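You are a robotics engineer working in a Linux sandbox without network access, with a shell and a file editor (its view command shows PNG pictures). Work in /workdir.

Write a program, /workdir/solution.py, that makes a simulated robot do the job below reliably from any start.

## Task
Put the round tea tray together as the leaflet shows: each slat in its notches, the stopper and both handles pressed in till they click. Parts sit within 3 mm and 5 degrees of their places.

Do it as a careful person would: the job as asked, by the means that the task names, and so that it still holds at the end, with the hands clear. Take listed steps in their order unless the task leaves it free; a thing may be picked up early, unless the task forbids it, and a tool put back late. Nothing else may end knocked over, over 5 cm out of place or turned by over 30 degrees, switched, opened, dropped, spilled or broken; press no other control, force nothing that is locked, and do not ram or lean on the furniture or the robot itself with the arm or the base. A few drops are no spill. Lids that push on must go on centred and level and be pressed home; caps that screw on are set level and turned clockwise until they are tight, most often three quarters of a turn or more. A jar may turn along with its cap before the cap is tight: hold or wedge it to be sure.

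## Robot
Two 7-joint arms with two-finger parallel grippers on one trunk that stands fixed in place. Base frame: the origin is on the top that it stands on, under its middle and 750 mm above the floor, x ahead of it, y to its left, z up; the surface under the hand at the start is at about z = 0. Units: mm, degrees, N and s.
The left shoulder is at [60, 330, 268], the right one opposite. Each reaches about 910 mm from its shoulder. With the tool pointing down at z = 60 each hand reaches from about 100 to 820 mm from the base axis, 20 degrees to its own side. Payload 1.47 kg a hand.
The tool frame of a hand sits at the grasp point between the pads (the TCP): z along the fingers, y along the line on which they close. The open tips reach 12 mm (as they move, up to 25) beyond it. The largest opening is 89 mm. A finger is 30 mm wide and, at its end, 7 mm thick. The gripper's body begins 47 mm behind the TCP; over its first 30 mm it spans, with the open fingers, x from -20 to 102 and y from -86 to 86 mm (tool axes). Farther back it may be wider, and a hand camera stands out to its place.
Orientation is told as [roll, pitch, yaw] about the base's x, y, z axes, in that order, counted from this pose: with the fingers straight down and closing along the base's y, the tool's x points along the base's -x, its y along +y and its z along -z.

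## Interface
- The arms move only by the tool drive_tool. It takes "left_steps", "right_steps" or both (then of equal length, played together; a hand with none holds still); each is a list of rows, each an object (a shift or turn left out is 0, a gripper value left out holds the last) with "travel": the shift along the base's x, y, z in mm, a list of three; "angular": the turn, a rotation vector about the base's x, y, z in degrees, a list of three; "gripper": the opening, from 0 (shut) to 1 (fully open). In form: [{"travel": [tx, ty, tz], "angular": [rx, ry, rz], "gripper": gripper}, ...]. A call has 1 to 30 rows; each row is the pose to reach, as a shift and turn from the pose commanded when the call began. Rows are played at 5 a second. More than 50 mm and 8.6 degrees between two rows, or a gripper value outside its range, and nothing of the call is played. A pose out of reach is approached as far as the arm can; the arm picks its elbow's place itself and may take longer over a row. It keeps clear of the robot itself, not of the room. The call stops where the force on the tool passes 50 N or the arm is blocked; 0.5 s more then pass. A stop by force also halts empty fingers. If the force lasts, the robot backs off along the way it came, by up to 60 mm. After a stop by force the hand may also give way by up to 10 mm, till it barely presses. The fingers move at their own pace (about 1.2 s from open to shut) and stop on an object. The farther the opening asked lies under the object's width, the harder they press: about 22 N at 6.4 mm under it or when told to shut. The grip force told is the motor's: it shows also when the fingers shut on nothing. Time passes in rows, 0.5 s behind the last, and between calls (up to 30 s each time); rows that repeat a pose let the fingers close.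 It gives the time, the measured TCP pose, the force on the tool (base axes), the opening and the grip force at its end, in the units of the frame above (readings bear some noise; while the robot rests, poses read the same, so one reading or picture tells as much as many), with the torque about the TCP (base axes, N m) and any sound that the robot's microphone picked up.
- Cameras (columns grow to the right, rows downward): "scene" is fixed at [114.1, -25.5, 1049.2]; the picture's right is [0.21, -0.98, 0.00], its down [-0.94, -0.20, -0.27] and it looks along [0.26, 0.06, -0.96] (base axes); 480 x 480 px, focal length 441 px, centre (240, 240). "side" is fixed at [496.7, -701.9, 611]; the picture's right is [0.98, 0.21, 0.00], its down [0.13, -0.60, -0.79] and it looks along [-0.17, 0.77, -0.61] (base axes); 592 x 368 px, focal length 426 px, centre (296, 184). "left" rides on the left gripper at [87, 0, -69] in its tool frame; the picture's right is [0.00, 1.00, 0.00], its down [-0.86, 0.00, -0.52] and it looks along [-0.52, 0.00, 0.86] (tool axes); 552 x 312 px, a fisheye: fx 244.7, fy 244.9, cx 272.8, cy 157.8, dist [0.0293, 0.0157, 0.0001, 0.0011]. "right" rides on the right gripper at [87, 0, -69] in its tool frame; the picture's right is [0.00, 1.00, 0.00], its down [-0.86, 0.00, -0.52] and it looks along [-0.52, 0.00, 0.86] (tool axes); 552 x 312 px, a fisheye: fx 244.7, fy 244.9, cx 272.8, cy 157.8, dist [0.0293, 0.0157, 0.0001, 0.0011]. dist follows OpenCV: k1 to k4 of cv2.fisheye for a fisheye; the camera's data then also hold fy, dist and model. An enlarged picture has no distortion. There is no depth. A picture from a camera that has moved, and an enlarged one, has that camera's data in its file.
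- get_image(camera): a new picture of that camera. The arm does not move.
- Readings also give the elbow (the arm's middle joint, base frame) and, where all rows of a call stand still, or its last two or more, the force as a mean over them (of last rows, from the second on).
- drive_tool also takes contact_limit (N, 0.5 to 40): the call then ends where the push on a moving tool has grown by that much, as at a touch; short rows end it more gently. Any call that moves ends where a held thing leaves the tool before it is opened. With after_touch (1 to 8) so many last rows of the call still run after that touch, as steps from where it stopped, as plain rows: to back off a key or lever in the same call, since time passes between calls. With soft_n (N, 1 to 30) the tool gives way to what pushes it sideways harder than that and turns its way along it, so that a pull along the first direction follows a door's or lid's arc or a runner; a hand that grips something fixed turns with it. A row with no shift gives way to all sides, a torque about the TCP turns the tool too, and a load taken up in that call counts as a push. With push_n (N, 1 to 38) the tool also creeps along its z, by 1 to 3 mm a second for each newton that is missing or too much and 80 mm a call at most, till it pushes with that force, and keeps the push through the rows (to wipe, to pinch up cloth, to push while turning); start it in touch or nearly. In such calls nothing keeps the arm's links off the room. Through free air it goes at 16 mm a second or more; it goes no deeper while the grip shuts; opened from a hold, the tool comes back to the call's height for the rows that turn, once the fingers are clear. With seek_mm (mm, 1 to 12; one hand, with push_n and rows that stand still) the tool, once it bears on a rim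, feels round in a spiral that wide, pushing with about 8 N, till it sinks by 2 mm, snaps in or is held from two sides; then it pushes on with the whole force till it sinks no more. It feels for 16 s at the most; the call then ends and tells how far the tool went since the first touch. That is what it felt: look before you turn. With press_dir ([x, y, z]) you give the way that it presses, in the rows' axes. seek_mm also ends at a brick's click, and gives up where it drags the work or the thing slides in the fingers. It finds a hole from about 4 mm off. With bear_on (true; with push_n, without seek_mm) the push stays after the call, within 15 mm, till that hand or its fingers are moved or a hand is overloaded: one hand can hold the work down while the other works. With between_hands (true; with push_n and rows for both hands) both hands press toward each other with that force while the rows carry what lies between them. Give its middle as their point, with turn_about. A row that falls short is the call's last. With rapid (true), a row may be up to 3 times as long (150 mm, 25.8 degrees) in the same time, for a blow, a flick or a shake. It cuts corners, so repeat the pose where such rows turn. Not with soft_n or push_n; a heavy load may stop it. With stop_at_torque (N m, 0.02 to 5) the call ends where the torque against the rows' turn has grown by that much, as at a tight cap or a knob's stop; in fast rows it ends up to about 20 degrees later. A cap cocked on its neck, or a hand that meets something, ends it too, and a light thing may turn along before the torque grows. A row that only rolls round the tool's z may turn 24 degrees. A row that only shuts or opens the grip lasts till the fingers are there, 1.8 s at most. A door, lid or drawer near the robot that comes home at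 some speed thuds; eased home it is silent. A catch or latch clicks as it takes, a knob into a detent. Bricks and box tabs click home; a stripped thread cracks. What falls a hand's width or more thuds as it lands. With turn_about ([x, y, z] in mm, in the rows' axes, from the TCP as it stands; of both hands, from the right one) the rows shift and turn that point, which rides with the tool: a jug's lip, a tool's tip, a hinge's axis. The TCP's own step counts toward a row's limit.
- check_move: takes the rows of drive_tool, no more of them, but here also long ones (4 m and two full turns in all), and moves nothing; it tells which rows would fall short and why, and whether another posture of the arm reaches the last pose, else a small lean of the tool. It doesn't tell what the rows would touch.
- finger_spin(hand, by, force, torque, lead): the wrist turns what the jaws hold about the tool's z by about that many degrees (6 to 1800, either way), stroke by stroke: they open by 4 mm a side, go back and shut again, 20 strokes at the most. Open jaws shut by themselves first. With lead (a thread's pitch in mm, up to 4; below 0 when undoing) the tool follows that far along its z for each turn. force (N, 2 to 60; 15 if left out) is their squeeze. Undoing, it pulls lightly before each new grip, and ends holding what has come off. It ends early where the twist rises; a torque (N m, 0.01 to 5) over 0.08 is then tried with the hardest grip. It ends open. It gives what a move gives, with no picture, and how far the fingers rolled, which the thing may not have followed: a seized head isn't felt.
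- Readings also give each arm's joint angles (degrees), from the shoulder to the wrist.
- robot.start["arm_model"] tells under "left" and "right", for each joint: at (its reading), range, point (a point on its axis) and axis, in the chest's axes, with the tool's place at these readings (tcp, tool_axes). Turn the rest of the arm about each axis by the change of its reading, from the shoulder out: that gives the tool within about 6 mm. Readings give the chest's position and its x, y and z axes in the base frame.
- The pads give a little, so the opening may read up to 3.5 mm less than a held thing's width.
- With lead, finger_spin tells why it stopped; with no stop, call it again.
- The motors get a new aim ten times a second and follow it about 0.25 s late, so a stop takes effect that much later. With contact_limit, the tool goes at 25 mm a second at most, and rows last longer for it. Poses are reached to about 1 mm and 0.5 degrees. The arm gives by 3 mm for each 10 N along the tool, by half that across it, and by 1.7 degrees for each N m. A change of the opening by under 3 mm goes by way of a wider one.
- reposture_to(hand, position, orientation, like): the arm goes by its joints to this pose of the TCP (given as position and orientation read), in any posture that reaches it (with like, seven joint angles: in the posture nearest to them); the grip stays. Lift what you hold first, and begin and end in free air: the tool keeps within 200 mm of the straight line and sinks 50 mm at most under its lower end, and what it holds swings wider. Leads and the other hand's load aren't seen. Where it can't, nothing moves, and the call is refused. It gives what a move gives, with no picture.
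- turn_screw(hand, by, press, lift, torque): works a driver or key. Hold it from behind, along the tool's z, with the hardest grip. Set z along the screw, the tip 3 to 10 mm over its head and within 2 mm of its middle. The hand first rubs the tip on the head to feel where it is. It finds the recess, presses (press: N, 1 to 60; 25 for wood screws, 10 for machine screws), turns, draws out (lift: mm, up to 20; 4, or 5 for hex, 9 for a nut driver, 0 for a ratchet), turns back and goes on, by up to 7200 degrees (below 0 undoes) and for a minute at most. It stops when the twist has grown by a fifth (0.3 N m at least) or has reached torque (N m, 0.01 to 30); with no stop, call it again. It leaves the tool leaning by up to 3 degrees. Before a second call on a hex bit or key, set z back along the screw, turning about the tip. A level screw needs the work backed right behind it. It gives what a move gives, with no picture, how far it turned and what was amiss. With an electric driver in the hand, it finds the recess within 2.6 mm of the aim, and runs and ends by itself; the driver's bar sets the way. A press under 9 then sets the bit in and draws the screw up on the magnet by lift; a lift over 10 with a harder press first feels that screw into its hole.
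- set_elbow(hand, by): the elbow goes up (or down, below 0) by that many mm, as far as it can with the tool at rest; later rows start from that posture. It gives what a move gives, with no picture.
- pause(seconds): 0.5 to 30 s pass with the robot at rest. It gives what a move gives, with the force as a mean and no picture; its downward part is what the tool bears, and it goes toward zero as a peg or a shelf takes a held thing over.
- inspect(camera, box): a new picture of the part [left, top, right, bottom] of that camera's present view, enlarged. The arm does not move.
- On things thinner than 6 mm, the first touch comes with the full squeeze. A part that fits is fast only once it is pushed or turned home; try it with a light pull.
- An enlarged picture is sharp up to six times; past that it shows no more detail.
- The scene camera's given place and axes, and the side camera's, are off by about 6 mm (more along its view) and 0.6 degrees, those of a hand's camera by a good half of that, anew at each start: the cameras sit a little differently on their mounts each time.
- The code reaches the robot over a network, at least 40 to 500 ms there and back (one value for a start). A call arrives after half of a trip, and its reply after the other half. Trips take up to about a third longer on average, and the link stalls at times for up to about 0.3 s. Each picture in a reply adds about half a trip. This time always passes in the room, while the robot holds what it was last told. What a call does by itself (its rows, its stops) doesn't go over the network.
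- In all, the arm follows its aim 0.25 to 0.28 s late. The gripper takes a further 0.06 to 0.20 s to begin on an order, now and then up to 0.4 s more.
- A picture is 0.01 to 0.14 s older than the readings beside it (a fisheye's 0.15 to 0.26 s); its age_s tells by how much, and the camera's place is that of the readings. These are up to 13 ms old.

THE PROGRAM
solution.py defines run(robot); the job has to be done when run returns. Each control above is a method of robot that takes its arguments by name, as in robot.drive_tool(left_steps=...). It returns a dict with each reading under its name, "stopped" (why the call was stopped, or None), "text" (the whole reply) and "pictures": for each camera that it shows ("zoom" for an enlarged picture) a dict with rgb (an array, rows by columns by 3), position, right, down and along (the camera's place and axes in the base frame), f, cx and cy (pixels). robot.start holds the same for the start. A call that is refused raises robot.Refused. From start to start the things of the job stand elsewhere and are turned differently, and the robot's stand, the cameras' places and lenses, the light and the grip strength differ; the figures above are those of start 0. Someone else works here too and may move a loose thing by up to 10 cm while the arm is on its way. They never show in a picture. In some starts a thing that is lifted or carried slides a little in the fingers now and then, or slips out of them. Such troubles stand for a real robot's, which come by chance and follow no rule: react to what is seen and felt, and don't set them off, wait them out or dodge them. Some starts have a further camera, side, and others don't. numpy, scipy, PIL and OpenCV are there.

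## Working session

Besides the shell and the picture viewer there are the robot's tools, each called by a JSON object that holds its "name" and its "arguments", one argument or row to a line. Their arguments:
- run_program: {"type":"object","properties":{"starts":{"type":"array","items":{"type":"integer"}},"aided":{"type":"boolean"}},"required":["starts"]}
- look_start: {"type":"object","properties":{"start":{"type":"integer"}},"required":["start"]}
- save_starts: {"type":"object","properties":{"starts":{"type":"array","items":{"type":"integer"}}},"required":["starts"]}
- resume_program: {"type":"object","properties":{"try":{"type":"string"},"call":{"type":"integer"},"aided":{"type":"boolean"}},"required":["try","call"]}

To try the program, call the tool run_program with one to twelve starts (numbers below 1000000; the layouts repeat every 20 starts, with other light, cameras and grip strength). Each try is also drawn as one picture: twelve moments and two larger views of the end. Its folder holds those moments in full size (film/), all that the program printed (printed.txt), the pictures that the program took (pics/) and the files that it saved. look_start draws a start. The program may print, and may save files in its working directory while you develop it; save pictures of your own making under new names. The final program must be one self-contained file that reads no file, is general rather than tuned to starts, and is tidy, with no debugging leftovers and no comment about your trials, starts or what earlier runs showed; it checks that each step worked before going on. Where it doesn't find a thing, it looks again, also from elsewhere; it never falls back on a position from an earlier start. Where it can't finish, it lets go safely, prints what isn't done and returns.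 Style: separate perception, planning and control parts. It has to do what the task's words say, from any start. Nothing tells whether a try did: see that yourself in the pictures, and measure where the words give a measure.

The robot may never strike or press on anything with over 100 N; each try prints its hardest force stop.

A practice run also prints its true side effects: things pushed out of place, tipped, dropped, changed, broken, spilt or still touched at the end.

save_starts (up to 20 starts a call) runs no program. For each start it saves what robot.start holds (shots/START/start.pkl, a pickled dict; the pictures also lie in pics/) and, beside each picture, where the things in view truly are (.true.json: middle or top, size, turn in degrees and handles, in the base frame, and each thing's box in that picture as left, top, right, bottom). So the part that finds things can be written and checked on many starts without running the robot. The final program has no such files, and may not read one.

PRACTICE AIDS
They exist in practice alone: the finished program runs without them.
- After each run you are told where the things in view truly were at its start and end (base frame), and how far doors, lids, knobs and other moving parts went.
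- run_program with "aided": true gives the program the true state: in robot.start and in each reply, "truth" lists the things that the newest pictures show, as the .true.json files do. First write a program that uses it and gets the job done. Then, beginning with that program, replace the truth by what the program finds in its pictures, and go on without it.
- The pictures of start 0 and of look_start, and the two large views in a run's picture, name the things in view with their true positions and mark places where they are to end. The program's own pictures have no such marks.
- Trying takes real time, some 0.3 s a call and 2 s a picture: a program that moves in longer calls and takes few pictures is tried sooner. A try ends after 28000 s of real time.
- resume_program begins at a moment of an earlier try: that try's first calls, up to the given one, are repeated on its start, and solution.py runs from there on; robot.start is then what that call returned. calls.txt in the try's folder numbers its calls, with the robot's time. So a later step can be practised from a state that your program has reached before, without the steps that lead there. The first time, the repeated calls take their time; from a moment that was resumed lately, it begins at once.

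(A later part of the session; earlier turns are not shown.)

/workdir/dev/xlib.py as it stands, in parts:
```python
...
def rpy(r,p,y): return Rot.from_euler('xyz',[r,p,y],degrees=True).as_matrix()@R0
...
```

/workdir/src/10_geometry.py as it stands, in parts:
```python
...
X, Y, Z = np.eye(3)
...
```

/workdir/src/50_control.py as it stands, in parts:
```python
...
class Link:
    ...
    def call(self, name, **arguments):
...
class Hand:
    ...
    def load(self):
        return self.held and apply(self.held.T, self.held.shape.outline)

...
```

View /workdir/start0/pics/000_scene.png

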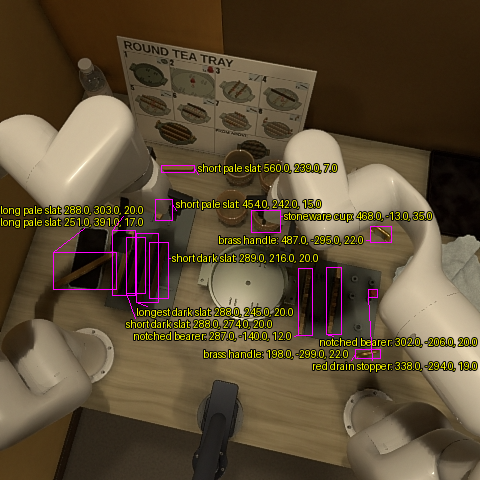

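```bash
cd /workdir; cat dev/vw.py; cat f.sh lg.sh; for s in 206 202 214; do echo "--- $s"; grep -E "SETBACK|== grasp" runs/014_start$s/log.txt | cut -c1-260 | head -24; done
```

```text
# usage: vw.py out size run:call ...   montage of the program's pictures
import sys,pickle,cv2,numpy as np
size=int(sys.argv[2]); ims=[]
for a in sys.argv[3:]:
    r,c=a.split(':')
    for k in c.split(','):
        d=pickle.load(open(f'/workdir/runs/{r}/v/{k}.pkl','rb')); im=cv2.imdecode(d[0]['rgb'],1)[...,::-1]
        im=np.clip(255*(im/np.percentile(im,99.5))**0.7,0,255).astype(np.uint8)
        s=size/max(im.shape[:2]); im=cv2.resize(im,None,fx=s,fy=s,interpolation=cv2.INTER_AREA); t=np.zeros((size,size,3),np.uint8); t[:im.shape[0],:im.shape[1]]=im[:size,:size]
        cv2.putText(t,f'{r[-3:]}:{k}',(4,16),0,.5,(0,255,255),1); ims.append(t)
n=max(1,min(1500//size,len(ims)))
ims+= [np.zeros_like(ims[0])]*(-len(ims)%n)
cv2.imwrite(sys.argv[1],np.vstack([np.hstack(ims[k:k+n]) for k in range(0,len(ims),n)]))
#!/bin/bash
# usage: f.sh run pattern nth count  : condensed log from the nth match of pattern
n=$(grep -n "$2" /workdir/runs/$1/log.txt | sed -n "${3:-1}p" | cut -d: -f1)
/workdir/lg.sh $1 $n 99999 | grep -v "^== \(find\|recov\|exam\|pick\|confirm\|line_up\)\|SETBACK \(pick\|line_up\)\|fit in grasp \[[0-9]*\]" | sed -E 's/ from \[.*//' | head -${4:-40}
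#!/bin/bash
# usage: lg.sh run from-line to-line
sed -n "${2:-1},${3:-\$}p" /workdir/runs/$1/log.txt | grep -v "repos.*g [0-9.]* *$\|inspe" | sed -E 's/array\(\[\], dtype=float64\), //; s/array//g; s/\{.contact_limit.: ([0-9]+)\}/lim\1/; s/ +/ /g; s/(0\.[0-9]{2})[0-9]+/\1/; s/, \x27\x27\)/)/; s/ drive / /; s/ t=[0-9]+//; s/\[ /[/g; s/ \]/]/g; s/ ,/,/g; s/ \[real.*//; s/ g [0-9.]+//; s/measure_/m_/; s/ [0-9.]+s$//; s/\(\[/[/; s/\]\)\)/])/' | cut -c1-190
--- 206
== grasp right T [ 222.2 -161.1   44.9] yaw 44.6 pitch 1.3 roll 179.7 grip (14, 0.0, array([ 0. ,  0. , 24.3])) stopper[ 222.7 -160.8   20.6]   [real 285 cpu 40]
   SETBACK grasp Setback it has moved
   SETBACK pick Setback it has moved
== grasp right T [ 282.7 -123.4   40.3] yaw 7.3 pitch -10.2 roll -179.8 grip (19, 0.0, array([ -9.9,  17.1, -15. ])) stopper[ 293.8 -121.9   18.1]   [real 396 cpu 66]
== grasp right T [253.7 -39.5  27.3] yaw 0.1 pitch 0.5 roll 177.6 grip (24, 0.0, array([-46. , -22.7,   0. ])) bearer[299.9 -40.4   5. ]   [real 525 cpu 73]
   SETBACK grasp Setback the fingers met something on the way down
   SETBACK pick Setback the fingers met something on the way down
== grasp right T [253.7 -39.3  27.5] yaw -179.9 pitch -0.4 roll -177.4 grip (24, 0.0, array([-46. , -22.7,   0. ])) bearer[299.8 -40.3   5.1]   [real 567 cpu 80]
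   SETBACK grasp Setback the fingers met something on the way down
   SETBACK pick Setback the fingers met something on the way down
== grasp right T [346.  -39.   30.3] yaw 179.7 pitch 9.7 roll -177.3 grip (24, 0.25, array([ 46.2, -25. ,   0. ])) bearer[299.9 -40.2   5.1]   [real 605 cpu 85]
   SETBACK grasp Setback the fingers met something on the way down
   SETBACK pick Setback the fingers met something on the way down
== grasp right T [231.8 -39.3  27.6] yaw 0.1 pitch 0.2 roll 177.3 grip (24, 1.4666666666666666, array([-68. , -22.7,   0. ])) bearer[299.9 -40.3   5.2]   [real 648 cpu 91]
   SETBACK grasp Setback the fingers met something on the way down
   SETBACK pick Setback the fingers met something on the way down
== grasp right T [231.7 -39.3  27.5] yaw -179.9 pitch -0.3 roll -177.4 grip (24, 1.4666666666666666, array([-68. , -22.7,   0. ])) bearer[299.9 -40.2   5.2]   [real 696 cpu 100]
   SETBACK grasp Setback the fingers met something on the way down
   SETBACK pick Setback the fingers met something on the way down
--- 202
== grasp right T [ 256.5 -298.    47.5] yaw 122.8 pitch 13.6 roll 178.8 grip (14, 0.5625, array([ 0.4,  0.2, 27.4])) stopper[ 257.1 -297.9   20.1]   [real 340 cpu 42]
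== grasp right T [ 308.4 -199.    42.7] yaw -5.8 pitch 0.1 roll 179.8 grip (8, 0.0, array([ 0. ,  0. , 22.6])) bearer[ 308.4 -199.    20.1]   [real 438 cpu 48]
== grasp right T [ 312.3 -163.1   42.9] yaw -5.8 pitch 0.0 roll 179.8 grip (8, 0.0, array([ 0. ,  0. , 22.6])) bearer[ 312.3 -163.2   20.3]   [real 515 cpu 52]
== grasp left T [316.9 230.1  44.9] yaw -0.3 pitch 0.3 roll 179.7 grip (13, 0.0, array([ 0. ,  0. , 24.7])) longest dark slat[317.  230.   20.2]   [real 590 cpu 56]
== grasp left T [316.7 286.5  44.9] yaw -0.2 pitch 0.2 roll -176.5 grip (13, 0.0, array([ 0. ,  0. , 24.7])) long pale slat[316.8 288.   20.2]   [real 662 cpu 60]
== grasp left T [404.  174.6  43.5] yaw 8.0 pitch -1.9 roll 177.9 grip (13, 0.0, array([ 0. ,  0. , 24.7])) long pale slat[403.3 173.6  18.8]   [real 743 cpu 65]
== grasp left T [317.4 259.   44.3] yaw 0.1 pitch -0.6 roll -179.8 grip (13, 0.0, array([ 0. ,  0. , 24.7])) short dark slat[317.2 259.1  19.5]   [real 816 cpu 68]
== grasp left T [313.2 397.2  42.8] yaw -33.6 pitch 1.3 roll -179.4 grip (13, 0.0, array([ 0. ,  0. , 24.7])) short dark slat[313.8 397.1  18. ]   [real 888 cpu 71]
== grasp left T [560.6 205.   33.4] yaw -63.9 pitch 0.7 roll -178.8 grip (13, 0.0, array([ 0. ,  0. , 24.7])) short pale slat[561.2 205.    8.7]   [real 966 cpu 74]
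== grasp left T [478.5 324.2  32.1] yaw -4.7 pitch 0.5 roll -178.0 grip (14, 0.625, array([35. , 23.8,  0. ])) short pale slat[513.6 322.1   8.7]   [real 1084 cpu 91]
== grasp right T [ 346.8 -299.1   35.8] yaw -5.0 pitch -13.8 roll -168.7 grip (50, 0.25, array([ 0. , 21.8,  4.8])) handle[ 342.9 -294.4   14.3]   [real 1251 cpu 106]
== grasp right T [ 210.6 -242.1   34.2] yaw 61.9 pitch -10.1 roll -173.0 grip (50, 1.0, array([-6.3, 22.4,  4.6])) handle[ 208.6 -241.9   10.5]   [real 1400 cpu 116]
   SETBACK grasp Setback the fingers did not close on it as they should
   SETBACK pick Setback the fingers did not close on it as they should
== grasp right T [ 194.7 -230.3   32.2] yaw -123.4 pitch 13.5 roll 174.3 grip (50, 1.0, array([-3.5, 23.1,  4.8])) handle[ 192.  -231.1    8.5]   [real 1453 cpu 125]
   SETBACK grasp Setback the fingers did not close on it as they should
   SETBACK pick Setback the fingers did not close on it as they should
== grasp right T [ 179.5 -216.1   26. ] yaw 58.2 pitch -10.7 roll -179.5 grip (50, 0.25, array([ 0. , 21.8,  4.8])) handle[ 176.7 -220.3    4.3]   [real 1554 cpu 140]
   SETBACK grasp Setback the fingers met something on the way down
   SETBACK pick Setback the fingers met something on the way down
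== grasp right T [ 179.4 -216.2   27.8] yaw -121.6 pitch 20.5 roll 179.6 grip (50, 1.0, array([-0. , 23.4,  4.9])) handle[ 176.6 -220.4    4.4]   [real 1595 cpu 147]
   SETBACK grasp Setback the fingers met something on the way down
   SETBACK pick Setback the fingers met something on the way down
== grasp right T [ 179.7 -216.3   26.4] yaw 58.3 pitch -10.6 roll -179.7 grip (50, 0.25, array([ 0. , 21.8,  4.8])) handle[ 176.9 -220.5    4.7]   [real 1639 cpu 155]
--- 214
== grasp right T [ 337.6 -244.3   34.7] yaw -166.4 pitch -14.6 roll -172.0 grip (14, 1.2100000000000002, array([-0.4,  0.7, 28.3])) stopper[ 354.2 -244.1   11.7]   [real 337 cpu 40]
   SETBACK grasp Setback the fingers met something on the way down
   SETBACK pick Setback the fingers met something on the way down
== grasp right T [ 337.8 -244.2   32.9] yaw -139.1 pitch -13.3 roll -156.9 grip (14, 0.5625, array([ 0. ,  0.4, 27.4])) stopper[ 353.8 -244.1   10.6]   [real 379 cpu 43]
   SETBACK grasp Setback the fingers met something on the way down
   SETBACK pick Setback the fingers met something on the way down
== grasp right T [ 336.1 -242.6   32.1] yaw -115.8 pitch -0.2 roll -142.6 grip (14, 0.5625, array([-0.2,  0.4, 27.4])) stopper[ 353.6 -243.6   11. ]   [real 419 cpu 45]
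   SETBACK grasp Setback the fingers met something on the way down
   SETBACK pick Setback the fingers met something on the way down
== grasp right T [ 337.3 -237.7   34.5] yaw -150.0 pitch 4.8 roll -150.7 grip (14, 3.4225000000000003, array([ 0. ,  5. , 28.6])) stopper[ 353.4 -243.    10.9]   [real 468 cpu 49]
   SETBACK grasp Setback the fingers met something on the way down
   SETBACK pick Setback the fingers met something on the way down
== grasp right T [ 339.9 -243.1   36.5] yaw 166.5 pitch 1.5 roll 173.0 grip (14, 4.840000000000001, array([ 4.1,  7.2, 28.1])) stopper[ 353.2 -243.    10.4]   [real 511 cpu 52]
== grasp right T [ 266.6 -111.5   43.1] yaw 7.5 pitch -0.5 roll -179.2 grip (8, 0.0, array([ 0. ,  0. , 22.6])) bearer[ 266.4 -111.2   20.6]   [real 595 cpu 56]
   SETBACK insert Setback it met something above its place
   SETBACK insert Setback it met something above its place
   SETBACK insert Setback it met something above its place
   SETBACK find_part Setback it was not found
   SETBACK find_part Setback it was not found
```

```bash
cd /workdir; python - <<'E'
import json,glob
for i in (6,2,14):
    t=json.load(open(glob.glob(f'shots/{i}/pics/*scene*.true.json')[0]))
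    t=t if isinstance(t,list) else t.get('things',t)
    print('---',i)
    for x in t: print({k:v for k,v in x.items() if k not in('box',)})
E
```

```text
--- 6
{'name': 'longest dark slat', 'centre': [338.0, 333.0, 20.0], 'size': [168.0, 13.0, 14.0], 'yaw': 0.0, 'tilt': 0, 'foot_top_z': [13.0, 27.0]}
{'name': 'long pale slat', 'centre': [288.0, 490.0, 17.0], 'size': [161.0, 13.0, 14.0], 'yaw': -164.0, 'tilt': 0, 'foot_top_z': [10.0, 24.0]}
{'name': 'long pale slat', 'centre': [338.0, 391.0, 20.0], 'size': [161.0, 13.0, 14.0], 'yaw': 0.0, 'tilt': 0, 'foot_top_z': [13.0, 27.0]}
{'name': 'short dark slat', 'centre': [248.0, 288.0, 17.0], 'size': [138.0, 13.0, 14.0], 'yaw': -9.0, 'tilt': 4, 'foot_top_z': [4.0, 29.0]}
{'name': 'short dark slat', 'centre': [338.0, 362.0, 20.0], 'size': [138.0, 13.0, 14.0], 'yaw': 0.0, 'tilt': 0, 'foot_top_z': [13.0, 27.0]}
{'name': 'short pale slat', 'centre': [457.0, 357.0, 20.0], 'size': [84.0, 13.0, 14.0], 'yaw': 75.0, 'tilt': 0, 'foot_top_z': [13.0, 27.0]}
{'name': 'short pale slat', 'centre': [561.0, 323.0, 12.0], 'size': [84.0, 13.0, 14.0], 'yaw': 180.0, 'tilt': 7, 'foot_top_z': [0.0, 24.0]}
{'name': 'notched bearer', 'centre': [300.0, -40.0, 4.0], 'size': [158.0, 8.0, 24.0], 'yaw': 0.0, 'tilt': 90, 'foot_top_z': [0.0, 8.0]}
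{'name': 'notched bearer', 'centre': [207.0, -239.0, 12.0], 'size': [158.0, 8.0, 24.0], 'yaw': 178.0, 'tilt': 0, 'foot_top_z': [0.0, 24.0]}
{'name': 'brass handle', 'centre': [407.0, -73.0, 22.0], 'size': [11.0, 53.0, 43.0], 'yaw': 4.0, 'tilt': 0, 'foot_top_z': [0.0, 43.0]}
{'name': 'brass handle', 'centre': [455.0, -187.0, 22.0], 'size': [11.0, 53.0, 43.0], 'yaw': 48.0, 'tilt': 0, 'foot_top_z': [0.0, 43.0]}
{'name': 'red drain stopper', 'centre': [222.0, -161.0, 19.0], 'size': [19.0, 19.0, 22.0], 'yaw': -135.0, 'tilt': 0, 'foot_top_z': [8.0, 30.0]}
{'name': 'kettle lid', 'centre': [506.0, -72.0, 207.0], 'handles': [[499.0, -75.0, 213.0]], 'moves': 'turns', 'axis': [0.99, -0.16, 0.0], 'pivot': [504.0, -84.0, 148.0], 'now': 80.0, 'shut_open': [0.0, 80.0]}
{'name': 'kettle lid button', 'centre': [502.0, -95.0, 148.0], 'handles': [[502.0, -95.0, 150.0]], 'moves': 'slides', 'axis': [0.0, 0.0, -1.0], 'now': -0.0, 'shut_open': [0.0, 3.0]}
{'name': 'electric kettle', 'centre': [511.0, -40.0, 74.0], 'size': [172.0, 124.0, 147.0], 'yaw': -99.0, 'tilt': 0, 'foot_top_z': [0.0, 147.0], 'handles': [[499.0, -117.0, 88.0]]}
{'name': 'stoneware cup', 'centre': [469.0, 87.0, 35.0], 'size': [75.0, 77.0, 71.0], 'yaw': 111.0, 'tilt': 0, 'foot_top_z': [0.0, 71.0]}
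--- 2
{'name': 'longest dark slat', 'centre': [317.0, 230.0, 20.0], 'size': [168.0, 13.0, 14.0], 'yaw': 0.0, 'tilt': 0, 'foot_top_z': [13.0, 27.0]}
{'name': 'long pale slat', 'centre': [403.0, 174.0, 18.0], 'size': [161.0, 13.0, 14.0], 'yaw': -172.0, 'tilt': 2, 'foot_top_z': [8.0, 29.0]}
{'name': 'long pale slat', 'centre': [317.0, 288.0, 20.0], 'size': [161.0, 13.0, 14.0], 'yaw': 0.0, 'tilt': 0, 'foot_top_z': [13.0, 27.0]}
{'name': 'short dark slat', 'centre': [315.0, 396.0, 17.0], 'size': [138.0, 13.0, 14.0], 'yaw': 146.0, 'tilt': 0, 'foot_top_z': [10.0, 24.0]}
{'name': 'short dark slat', 'centre': [317.0, 259.0, 20.0], 'size': [138.0, 13.0, 14.0], 'yaw': 0.0, 'tilt': 0, 'foot_top_z': [13.0, 27.0]}
{'name': 'short pale slat', 'centre': [513.0, 323.0, 7.0], 'size': [84.0, 13.0, 14.0], 'yaw': -4.0, 'tilt': 90, 'foot_top_z': [0.0, 13.0]}
{'name': 'short pale slat', 'centre': [561.0, 205.0, 7.0], 'size': [84.0, 13.0, 14.0], 'yaw': 116.0, 'tilt': 0, 'foot_top_z': [0.0, 14.0]}
{'name': 'notched bearer', 'centre': [312.0, -163.0, 20.0], 'size': [158.0, 8.0, 24.0], 'yaw': -6.0, 'tilt': 0, 'foot_top_z': [8.0, 32.0]}
{'name': 'notched bearer', 'centre': [309.0, -199.0, 20.0], 'size': [158.0, 8.0, 24.0], 'yaw': -6.0, 'tilt': 0, 'foot_top_z': [8.0, 32.0]}
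{'name': 'brass handle', 'centre': [209.0, -243.0, 11.0], 'size': [11.0, 53.0, 43.0], 'yaw': -167.0, 'tilt': 82, 'foot_top_z': [-2.0, 25.0]}
{'name': 'brass handle', 'centre': [343.0, -294.0, 14.0], 'size': [11.0, 53.0, 43.0], 'yaw': -33.0, 'tilt': 68, 'foot_top_z': [-4.0, 32.0]}
{'name': 'red drain stopper', 'centre': [257.0, -298.0, 19.0], 'size': [19.0, 19.0, 22.0], 'yaw': -82.0, 'tilt': 0, 'foot_top_z': [8.0, 30.0]}
{'name': 'kettle lid', 'centre': [506.0, -172.0, 207.0], 'handles': [[499.0, -175.0, 213.0]], 'moves': 'turns', 'axis': [0.99, -0.16, 0.0], 'pivot': [504.0, -184.0, 148.0], 'now': 80.0, 'shut_open': [0.0, 80.0]}
{'name': 'earbud case lid', 'centre': [432.0, 446.0, 20.0], 'handles': [[411.0, 437.0, 18.0]], 'moves': 'turns', 'axis': [-0.41, 0.91, 0.0], 'pivot': [454.0, 456.0, 14.0], 'now': -0.0, 'shut_open': [0.0, 100.0]}
{'name': 'earbud case', 'centre': [432.0, 446.0, 7.0], 'size': [62.0, 46.0, 14.0], 'yaw': -66.0, 'tilt': 0, 'foot_top_z': [0.0, 14.0]}
{'name': 'kettle lid button', 'centre': [502.0, -195.0, 148.0], 'handles': [[502.0, -195.0, 150.0]], 'moves': 'slides', 'axis': [0.0, 0.0, -1.0], 'now': -0.0, 'shut_open': [0.0, 3.0]}
--- 14
{'name': 'longest dark slat', 'centre': [477.0, 283.0, 7.0], 'size': [168.0, 13.0, 14.0], 'yaw': -91.0, 'tilt': 0, 'foot_top_z': [0.0, 14.0]}
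{'name': 'long pale slat', 'centre': [267.0, 222.0, 20.0], 'size': [161.0, 13.0, 14.0], 'yaw': 0.0, 'tilt': 0, 'foot_top_z': [13.0, 27.0]}
{'name': 'long pale slat', 'centre': [267.0, 338.0, 20.0], 'size': [161.0, 13.0, 14.0], 'yaw': 0.0, 'tilt': 0, 'foot_top_z': [13.0, 27.0]}
{'name': 'short dark slat', 'centre': [267.0, 251.0, 20.0], 'size': [138.0, 13.0, 14.0], 'yaw': 0.0, 'tilt': 0, 'foot_top_z': [13.0, 27.0]}
{'name': 'short dark slat', 'centre': [255.0, 398.0, 16.0], 'size': [138.0, 13.0, 14.0], 'yaw': -29.0, 'tilt': 15, 'foot_top_z': [-1.0, 32.0]}
{'name': 'short pale slat', 'centre': [397.0, 280.0, 20.0], 'size': [84.0, 13.0, 14.0], 'yaw': -90.0, 'tilt': 0, 'foot_top_z': [13.0, 27.0]}
{'name': 'short pale slat', 'centre': [437.0, 280.0, 20.0], 'size': [84.0, 13.0, 14.0], 'yaw': -90.0, 'tilt': 0, 'foot_top_z': [13.0, 27.0]}
{'name': 'notched bearer', 'centre': [267.0, -111.0, 21.0], 'size': [158.0, 8.0, 24.0], 'yaw': 8.0, 'tilt': 0, 'foot_top_z': [9.0, 33.0]}
{'name': 'notched bearer', 'centre': [252.0, -156.0, 20.0], 'size': [158.0, 8.0, 24.0], 'yaw': 0.0, 'tilt': 0, 'foot_top_z': [8.0, 32.0]}
{'name': 'brass handle', 'centre': [272.0, -271.0, 22.0], 'size': [11.0, 53.0, 43.0], 'yaw': 97.0, 'tilt': 0, 'foot_top_z': [0.0, 43.0]}
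{'name': 'brass handle', 'centre': [194.0, -254.0, 13.0], 'size': [11.0, 53.0, 43.0], 'yaw': 110.0, 'tilt': 79, 'foot_top_z': [-3.0, 29.0]}
{'name': 'red drain stopper', 'centre': [354.0, -244.0, 11.0], 'size': [19.0, 19.0, 22.0], 'yaw': 71.0, 'tilt': 36, 'foot_top_z': [-6.0, 27.0]}
{'name': 'kettle lid', 'centre': [456.0, -122.0, 207.0], 'handles': [[449.0, -125.0, 213.0]], 'moves': 'turns', 'axis': [0.99, -0.16, 0.0], 'pivot': [454.0, -134.0, 148.0], 'now': 80.0, 'shut_open': [0.0, 80.0]}
{'name': 'kettle lid button', 'centre': [452.0, -145.0, 148.0], 'handles': [[452.0, -145.0, 150.0]], 'moves': 'slides', 'axis': [0.0, 0.0, -1.0], 'now': -0.0, 'shut_open': [0.0, 3.0]}
{'name': 'electric kettle', 'centre': [461.0, -90.0, 74.0], 'size': [172.0, 124.0, 147.0], 'yaw': -99.0, 'tilt': 0, 'foot_top_z': [0.0, 147.0], 'handles': [[449.0, -167.0, 88.0]]}
{'name': 'stoneware cup', 'centre': [419.0, 37.0, 35.0], 'size': [75.0, 77.0, 71.0], 'yaw': 111.0, 'tilt': 0, 'foot_top_z': [0.0, 71.0]}
```

```bash
cd /workdir; for s in 206 202 214; do echo $s; grep -E "measure_part" runs/014_start$s/log.txt | cut -c1-120 | head -20; done; ./f.sh 014_start206 "== grasp" 1 14
```

```text
206
 measure_part [64, 66] stopper [ 222.7 -160.8   20.6] yaw -15.4 pitch 0.9 roll 1.0 s 0.88 l 64 0.9s
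 measure_part [71, 73] None 0.7s
 measure_part [89, 91] stopper [ 293.8 -121.9   18.1] yaw 103.1 pitch -29.3 roll 101.7 s 0.71 l 76 1.0s
 measure_part [127, 129] bearer [299.9 -40.4   5. ] yaw 0.1 pitch 0.5 roll -92.4 s 0.78 l 817 0.7s
 measure_part [139, 141] bearer [299.8 -40.3   5.1] yaw 0.1 pitch 0.4 roll -92.6 s 0.77 l 779 1.0s
 measure_part [151, 153] bearer [299.9 -40.2   5.1] yaw 0.1 pitch 0.3 roll -92.6 s 0.77 l 780 0.8s
 measure_part [163, 165] bearer [299.9 -40.3   5.2] yaw 0.1 pitch 0.2 roll -92.7 s 0.77 l 771 1.0s
 measure_part [175, 177] bearer [299.9 -40.2   5.2] yaw 0.1 pitch 0.3 roll -92.6 s 0.77 l 777 1.0s
202
 measure_part [65, 67] stopper [ 257.1 -297.9   20.1] yaw -87.5 pitch 0.6 roll 1.7 s 0.89 l 65 1.0s
 measure_part [94, 96] bearer [ 308.4 -199.    20.1] yaw 174.2 pitch -0.1 roll 0.2 s 0.77 l 516 0.9s
 measure_part [116, 118] bearer [ 312.3 -163.2   20.3] yaw 174.2 pitch -0.0 roll 0.2 s 0.77 l 577 1.0s
 measure_part [139, 141] longest dark slat [317.  230.   20.2] yaw -0.3 pitch 0.3 roll -0.3 s 0.72 l 594 0.3s
 measure_part [161, 163] long pale slat [316.8 288.   20.2] yaw -0.2 pitch 0.2 roll 3.5 s 0.83 l 542 1.0s
 measure_part [184, 186] long pale slat [403.3 173.6  18.8] yaw 8.0 pitch -1.9 roll -2.1 s 0.81 l 556 0.9s
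 measure_part [207, 209] short dark slat [317.2 259.1  19.5] yaw 0.1 pitch -0.6 roll 0.2 s 0.73 l 476 0.2s
 measure_part [229, 231] short dark slat [313.8 397.1  18. ] yaw 146.4 pitch -1.3 roll -0.6 s 0.51 l 474 0.3s
 measure_part [251, 254] short pale slat [561.2 205.    8.7] yaw 116.1 pitch -0.7 roll -1.2 s 0.79 l 385 0.2s
 measure_part [283, 285] short pale slat [513.6 322.1   8.7] yaw 175.3 pitch -0.5 roll 88.0 s 0.68 l 440 0.3s
 measure_part [326, 328] handle [ 342.9 -294.4   14.3] yaw -97.7 pitch -10.9 roll 66.0 s 0.67 l 254 1.6s
 measure_part [363, 365] handle [ 208.6 -241.9   10.5] yaw 153.9 pitch -10.9 roll 80.3 s 0.65 l 232 1.3s
 measure_part [377, 379] handle [ 192.  -231.1    8.5] yaw 147.6 pitch -4.2 roll 83.5 s 0.47 l 238 1.2s
 measure_part [391, 393] None 1.3s
 measure_part [409, 411] handle [ 176.7 -220.3    4.3] yaw 148.1 pitch 0.5 roll 90.7 s 0.64 l 243 1.3s
 measure_part [421, 423] handle [ 176.6 -220.4    4.4] yaw 148.2 pitch 0.4 roll 90.5 s 0.65 l 243 1.4s
 measure_part [433, 435] handle [ 176.9 -220.5    4.7] yaw 148.2 pitch 0.3 roll 90.6 s 0.64 l 243 1.7s
214
 measure_part [66, 68] stopper [ 354.2 -244.1   11.7] yaw -102.4 pitch -10.4 roll 36.2 s 0.72 l 73 1.1s
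 measure_part [78, 80] stopper [ 353.8 -244.1   10.6] yaw -54.7 pitch 22.4 roll 29.4 s 0.71 l 72 0.8s
 measure_part [89, 91] stopper [ 353.6 -243.6   11. ] yaw -58.1 pitch 25.0 roll 32.3 s 0.72 l 73 0.7s
 measure_part [100, 102] stopper [ 353.4 -243.    10.9] yaw -57.3 pitch 29.2 roll 31.5 s 0.74 l 74 0.9s
 measure_part [115, 117] stopper [ 353.2 -243.    10.4] yaw -81.4 pitch 13.3 roll 41.2 s 0.72 l 73 1.0s
 measure_part [139, 141] bearer [ 266.4 -111.2   20.6] yaw 7.5 pitch -0.5 roll 0.8 s 0.80 l 550 0.9s
 measure_part [175, 177] None 0.9s
 measure_part [180, 182] long pale slat [267.  221.9  20.1] yaw 0.2 pitch 0.1 roll -3.7 s 0.73 l 585 0.9s
 measure_part [184, 186] long pale slat [267.  338.1  20.3] yaw 0.2 pitch -0.1 roll 2.6 s 0.79 l 572 1.0s
 measure_part [202, 204] long pale slat [267.2 222.   19.9] yaw 0.3 pitch 0.0 roll 177.0 s 0.74 l 588 0.7s
 measure_part [206, 208] long pale slat [266.9 338.1  20. ] yaw 0.1 pitch -0.1 roll 2.8 s 0.80 l 572 0.9s
 measure_part [210, 212] None 0.8s
 measure_part [215, 217] None 1.0s
 measure_part [232, 234] long pale slat [267.  222.   20.2] yaw 0.2 pitch 0.2 roll 176.6 s 0.74 l 585 1.0s
 measure_part [236, 238] long pale slat [266.8 338.2  20.6] yaw 0.0 pitch 0.1 roll 2.8 s 0.80 l 572 0.6s
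 measure_part [241, 244] None 0.6s
 measure_part [247, 249] None 0.8s
 measure_part [265, 267] long pale slat [266.9 222.   20. ] yaw 0.2 pitch 0.1 roll -3.6 s 0.75 l 588 1.0s
 measure_part [269, 271] long pale slat [267.  338.2  20. ] yaw 0.1 pitch -0.1 roll 2.6 s 0.80 l 571 0.7s
== grasp right T [222.2 -161.1 44.9] yaw 44.6 pitch 1.3 roll 179.7 grip (14, 0.0, [0., 0., 24.3]) stopper[222.7 -160.8 20.6]
 SETBACK grasp Setback it has moved
 m_part [71, 73] None
== survey
 spot_parts [75, 77, 79, 82, 84, 86] short dark slat [248.1 287.3 17.8] yaw 171.4 pitch -5.9 roll -0.4 s 0.86 l 493
 spot_parts [75, 77, 79, 82, 84, 86] short dark slat [337.1 362.4 18.7] yaw 0.5 pitch 0.2 roll -2.1 s 0.80 l 512
 spot_parts [75, 77, 79, 82, 84, 86] longest dark slat [337.3 333.2 19.1] yaw 0.1 pitch 1.3 roll 2.7 s 0.77 l 522
 spot_parts [75, 77, 79, 82, 84, 86] bearer [300.7 -41.4 8.2] yaw 0.3 pitch -0.7 roll -109.6 s 0.74 l 666
 spot_parts [75, 77, 79, 82, 84, 86] long pale slat [336.9 390. 20.1] yaw -0.1 pitch 0.2 roll -2.2 s 0.73 l 597
 spot_parts [75, 77, 79, 82, 84, 86] long pale slat [286.1 490.2 13.9] yaw 17.5 pitch -3.7 roll -1.4 s 0.64 l 439
 spot_parts [75, 77, 79, 82, 84, 86] bearer [521.1 323.6 14.6] yaw 0.5 pitch -7.4 roll -171.2 s 0.56 l 803
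 spot_parts [75, 77, 79, 82, 84, 86] short pale slat [456.6 357. 20.7] yaw 74.5 pitch -5.0 roll -1.3 s 0.95 l 421
 spot_parts [75, 77, 79, 82, 84, 86] short pale slat [244.6 -241.3 11.7] yaw 178.1 pitch 0.2 roll -0.4 s 0.64 l 427
 spot_parts [75, 77, 79, 82, 84, 86] stopper [294.7 -121.9 15.8] yaw 85.8 pitch 4.4 roll 53.9 s 0.54 l 90
```

```bash
cd /workdir; python dev/vw.py /tmp/a.png 500 014_start206:127,129,77 014_start202:409,411 014_start214:66
```

```text
(no output)
```

View /tmp/a.png

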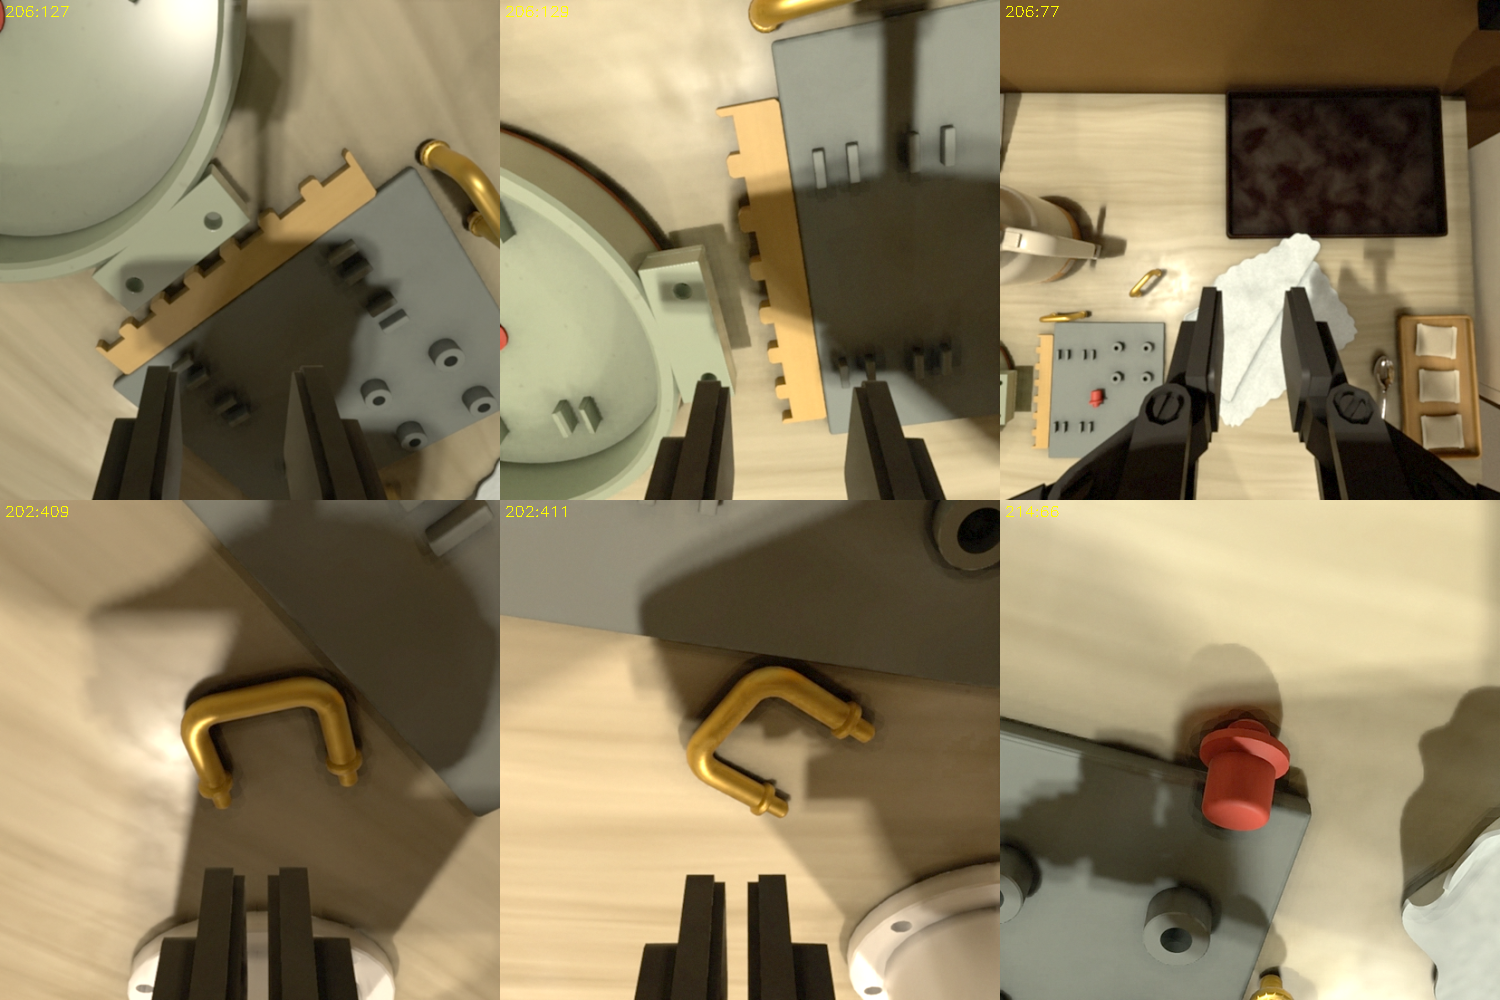

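```bash
cd /workdir; ./f.sh 014_start214 "== grasp" 6 22; python dev/vw.py /tmp/a.png 500 014_start214:139,141,144,152
```

```text
== grasp right T [266.6 -111.5 43.1] yaw 7.5 pitch -0.5 roll -179.2 grip (8, 0.0, [0., 0., 22.6]) bearer[266.4 -111.2 20.6]
 fit in grasp [139, 141, 144] bearer [266.3 -111.3 20.4] yaw 7.5 pitch -0.5 roll 0.9 s 0.77 l 578
 #145 r (5, [-0.3, 0.3, -32.1]) lim5 -> [266.8, -111.4, 57.5] F [-0.4, -0.5, -0.6] o 16.3 
 #146 r (11, [-0.1, 0.2, -14.]) lim3 -> [267.0, -111.0, 43.8] F [0.1, 0.0, -0.6] o 16.3 
 #147 r (2, 0.0) -> [267.1, -110.9, 43.9] F [0.5, 0.6, -0.4] o 7.9 
 #148 r (9, [0., 0., 56.1]) lim8 -> [267.2, -112.9, 98.8] F [-0.2, 0.8, -3.4] o 8.2 
 m_held [150] bearer [252. 76.1 78.4] yaw 0.0 pitch 0.5 roll 1.6 s 0.79 l 295
 check_held [] bearer [251.9 76. 75.7] yaw 0.1 pitch -0.1 roll -0.3 s 0.64 l 309
 m_held [150, 152, 155] bearer [252.6 76. 77.2] yaw 0.5 pitch 1.0 roll 3.0 s 0.64 l 510
 held [0.4 -0. 22.] yaw -0.2 pitch -1.1 roll -176.7 8
 m_tub [150] [251.9 49.4 0.1] yaw 0.1 pitch 0.0 roll -0.0 s 0.53 l 651
== insert right bearer[0. 26.3 22.] [252. 77. 44.1] yaw -0.1 pitch -1.0 roll 176.7
 #156 r (2, [-0.9, 1.1, 0.8]) -> [252.0, 77.3, 100.8] F [0.6, -0.5, -3.5] o 8.2 
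 #157 r (8, [0., 0., -40.2]) lim4 -> [251.8, 78.5, 88.6] F [-0.6, -0.8, -2.5] o 8.1 row 4 : TOUCH 
 SETBACK insert Setback it met something above its place
 #158 r (2, [0., 0., 6.4]) lim8 -> [253.2, 77.4, 94.7] F [0.1, -0.1, -2.8] o 8.1 
 m_held [162] bearer [251.3 75.6 75.6] yaw -0.2 pitch 1.4 roll -1.6 s 0.83 l 291
 check_held [] bearer [251.5 75.7 76.3] yaw -0.3 pitch -0.0 roll -0.1 s 0.78 l 284
 held [-0.1 -0.1 22.] yaw 0.0 pitch -1.1 roll -176.7 8
 m_tub [162] [252.2 49.6 0.2] yaw 0.1 pitch 0.0 roll -0.0 s 0.52 l 669
== insert right bearer[0. 26.3 22.] [252.6 76.9 44.1] yaw 0.1 pitch -1.1 roll 176.7
 #163 r (2, [0.6, -0.1, 0.3]) -> [252.3, 76.3, 98.8] F [-0.2, 0.0, -2.3] o 8.1 
```

```bash
cd /workdir; python dev/vw.py /tmp/a.png 500 014_start214:139,141,144,150,152,155
```

```text
(no output)
```

View /tmp/a.png

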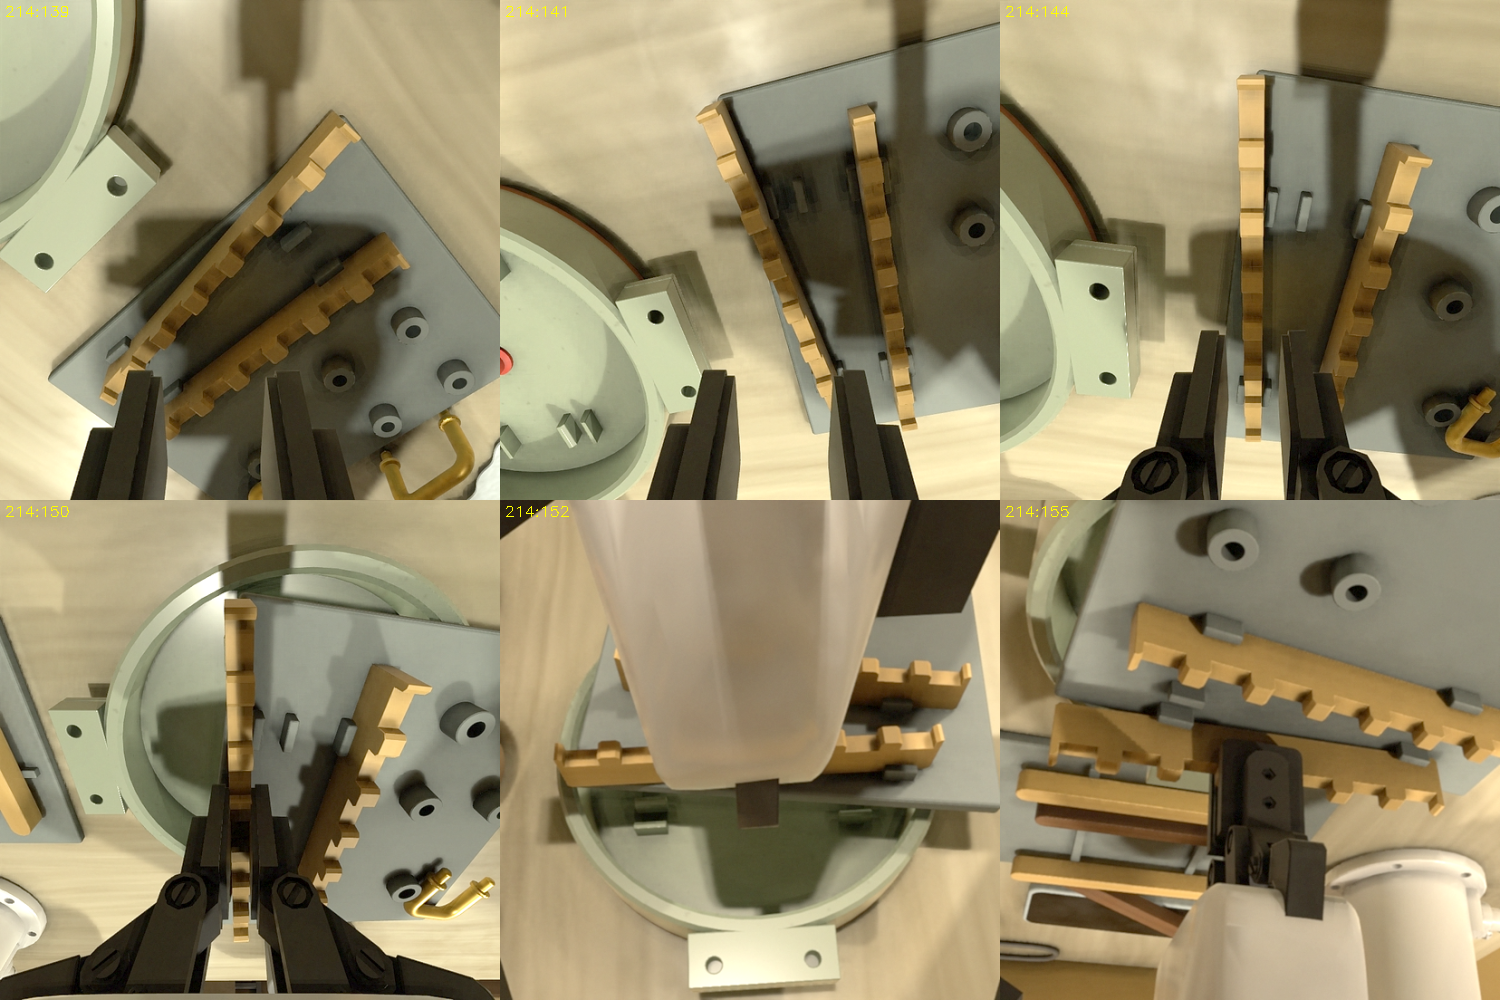

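```bash
cd /workdir; sed -n 143,150p runs/014_start214/calls.txt | cut -c1-200; sed -n 126,136p runs/014_start206/calls.txt | cut -c1-160; ./f.sh 014_start206 "== grasp" 3 12; cat dev/xlib.py | head -60; cat build_x.sh; cp -r src old/src_014
```

```text
143 310.7 s reposture_to
144 311.1 s inspect
145 313.9 s drive_tool
146 317.0 s drive_tool
147 319.0 s drive_tool
148 322.4 s drive_tool
149 324.4 s reposture_to
150 324.8 s inspect
126 230.1 s reposture_to
127 230.2 s inspect
128 232.6 s reposture_to
129 232.7 s inspect
130 237.4 s drive_tool
131 238.6 s reposture_to
132 238.8 s inspect
133 241.9 s drive_tool
134 243.3 s drive_tool
135 244.4 s drive_tool
136 247.7 s drive_tool
== grasp right T [253.7 -39.5 27.3] yaw 0.1 pitch 0.5 roll 177.6 grip (24, 0.0, [-46., -22.7, 0.]) bearer[299.9 -40.4 5.]
 fit in grasp [127, 129, 132] bearer [299.8 -40.4 5.1] yaw 0.2 pitch 0.6 roll -91.6 s 0.76 l 724
 #133 r (6, [0.3, -2., -48.]) lim5 -> [253.8, -39.5, 41.5] F [0.0, 0.6, -0.1] o 33.7 
 #134 r (11, [0.1, -0.6, -14.]) lim3 -> [253.5, -39.1, 39.8] F [-0.2, 0.5, -0.6] o 33.7 row 4 : TOUCH 
 SETBACK grasp Setback the fingers met something on the way down
 #135 r (2, 0.42) -> [253.5, -39.2, 39.7] F [-0.5, -0.2, -0.6] o 37.4 
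 #136 r (9, [-0.5, 2.5, 59.9]) lim8 -> [253.0, -36.9, 100.2] F [0.2, 0.2, 0.5] o 37.4 
 #137 r (2, [0., 0., 1.]) lim8 -> [253.1, -36.8, 101.1] F [-0.4, -0.3, -0.1] o 37.4 
 m_part [139, 141] bearer [299.8 -40.3 5.1] yaw 0.1 pitch 0.4 roll -92.6 s 0.77 l 779
 #142 r (2, 0.37) -> [317.7, -43.4, 139.8] F [0.2, -0.5, -0.8] o 32.7 
== grasp right T [253.7 -39.3 27.5] yaw -179.9 pitch -0.4 roll -177.4 grip (24, 0.0, [-46., -22.7, 0.]) bearer[299.8 -40.3 5.1]
 fit in grasp [139, 141, 144] bearer [299.9 -40.3 4.5] yaw 0.0 pitch 0.1 roll -90.8 s 0.74 l 769
import numpy as np, cv2, pickle, time
from scipy.spatial.transform import Rotation as Rot
R0=np.diag([-1.,1,-1])
def rpy(r,p,y): return Rot.from_euler('xyz',[r,p,y],degrees=True).as_matrix()@R0
def rv(v): return Rot.from_rotvec(np.asarray(v,float),degrees=True).as_matrix()
CAMP=np.array([87,0,-69.]); CAMR=np.array([[0,1,0],[-.8556,0,-.5177],[-.5177,0,.8556]])
class X:
    def __init__(s,robot):
        s.r=robot; s.last=robot.start; s.log=[]; s.n=0
    def pose(s,h):
        return np.array(s.last[h+'_position'],float), rpy(*s.last[h+'_orientation'])
    def call(s,name,**k):
        o=getattr(s.r,name)(**k)
        if 'left_position' in o: s.last=o
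        s.log.append((name,k,{a:b for a,b in o.items() if a!='pictures'}))
        return o
    def rows(s,h,p,R,g=None,step=45,ang=8,n=1):
        p0,Ra=s.pose(h)
        if p is None: p=p0
        if R is None: R=Ra
        w=Rot.from_matrix(R@Ra.T).as_rotvec(degrees=True); d=np.array(p,float)-p0
        n=int(max(n,np.ceil(np.linalg.norm(d)/step),np.ceil(np.linalg.norm(w)/ang)))
        rows=[{'travel':(d*(i+1)/n).tolist(),'angular':(w*(i+1)/n).tolist()} for i in range(n)]
        if g is not None:
            for r in rows: r['gripper']=g
        return rows
    def move(s,h,p=None,R=None,g=None,step=45,ang=8,n=1,hold=0,quiet=False,**k):
        rows=s.rows(h,p,R,g,step,ang,n)
        rows+= [rows[-1]]*hold
        o=s.call('drive_tool',**{h+'_steps':rows},**k)
        if not quiet: s.show(h,o,p)
        return o
    def show(s,h,o,p=None):
        extra=[l for l in o['text'].split('\n') if not l.startswith(('left_','right_','chest','clock','truth','left joints allow','right joints allow'))]
        print(h,'want',None if p is None else np.round(p,1).tolist(),'at',o[h+'_position'],o[h+'_orientation'],'F',o[h+'_wrist_force'],'T',o[h+'_wrist_torque'],'op',o[h+'_opening'],o[h+'_gripper_force'],'q',o[h+'_joint angles'],o['stopped'],extra)
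    def grip(s,h,g):
        o=s.call('drive_tool',**{h+'_steps':[{'gripper':g}]}); s.show(h,o); return o
    def fish(s,h,pts):
        p,R=s.pose(h); c=((np.atleast_2d(pts)-p)@R-CAMP)@CAMR.T
        r=np.hypot(c[:,0],c[:,1])+1e-9; t=np.arctan2(r,c[:,2]); td=t*(1+.0293*t**2+.0157*t**4+.0001*t**6+.0011*t**8)
        return np.c_[272.8+244.7*td*c[:,0]/r,157.8+244.9*td*c[:,1]/r]
    def zoom(s,h,c,rad,tag=''):
        pts=np.array(c,float)+rad*np.vstack([np.eye(3)[:2],-np.eye(3)[:2]])
        uv=s.fish(h,pts); lo=np.maximum(uv.min(0),0); hi=np.minimum(uv.max(0),[552,312])
        return s.box(h,[int(lo[0]),int(lo[1]),int(hi[0]),int(hi[1])],tag)
    def box(s,h,box,tag=''):
        o=s.r.inspect(camera=h,box=box); z=o['pictures']['zoom']
        s.log.append(('pic',dict(h=h,box=box,tag=tag,read={a:b for a,b in s.last.items() if a!='pictures'},truth=o.get('truth')),z))
        return z
    def view(s,h,target,dist,R):
        """put the camera dist from target, looking at it, with tool axes R"""
        along=R@CAMR[2]
        return np.array(target,float)-dist*along-R@CAMP
    def save(s): pickle.dump(s.log,open('log.pkl','wb'))

# ---- kinematics
BASE={'left':np.array([60,330,268.]),'right':np.array([60,-330,268.])}
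JP=np.array([[0,0,0],[0,0,0],[0,0,293],[52.5,0,293],[-25,0,635.5],[-25,0,635.5],[-101,0,732.5]],float)
TCP0=np.array([-101,0,882.3]); RT0=np.diag([-1.,-1,1])
LIM=np.array([[-175,175],[-116,118],[-175,175],[-3,181],[-175,175],[-95,178],[-175,175]],float)
#!/bin/bash
cat /workdir/dev/xlib.py "$1" > /workdir/solution.py
```

```bash
cd /workdir; cat > dev/x_drag.py <<'E'
def sh(x,h,o,tag):
    print(tag,o[h+'_position'],o[h+'_orientation'],'F',o[h+'_wrist_force'],'T',o[h+'_wrist_torque'],'op',o[h+'_opening'],o['stopped'],{a:b for a,b in o.items() if not a.startswith(('left','right','chest','stopped')) and a not in('pictures','text','truth','clock') and 'times; it' not in a})
def run(robot):
    x=X(robot); h='right'
    def d(tag,rows,**k):
        o=x.call('drive_tool',right_steps=rows,**k); sh(x,h,o,tag); return o
    def to(tag,p,n,hold=1,R=None,**k):
        rows=x.rows(h,p,R,None,45,8,n); return d(tag,rows+[rows[-1]]*hold,**k)
    d('push',[{'travel':[0,0,-1.5]}]*4)
    d('back',[{'travel':[0,0,20]},{'travel':[0,0,30]}])
    d('shut',[{'gripper':0}]*2)
    to('over',[250,-37,60],2,R=rpy(0,0,180))
    to('down',[250,-37,28],20,contact_limit=3)
    d('press',[{}]*3,push_n=4)
    d('drag',[{'travel':[0,k,0]} for k in range(2,17,2)],push_n=4)
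    d('up',[{'travel':[0,0,10]},{'travel':[0,0,40]},{'travel':[0,0,80]}])
    robot.get_image(camera='right')
E
./build_x.sh dev/x_drag.py; ./lg.sh 014_start206 1 99999 | grep -A3 "#134 "; python - <<'E'
import pickle
d=pickle.load(open('/workdir/runs/014_start206/v/132.pkl','rb')); print(d[5].round(2))
E
```

```text
 #134 r (11, [0.1, -0.6, -14.]) lim3 -> [253.5, -39.1, 39.8] F [-0.2, 0.5, -0.6] o 33.7 row 4 : TOUCH 
 SETBACK grasp Setback the fingers met something on the way down
 SETBACK pick Setback the fingers met something on the way down
== recover
[[ 1.000e+00  0.000e+00  1.000e-02  2.528e+02]
 [ 0.000e+00 -1.000e+00 -4.000e-02 -3.770e+01]
 [ 1.000e-02  4.000e-02 -1.000e+00  8.860e+01]
 [ 0.000e+00  0.000e+00  0.000e+00  1.000e+00]]
```

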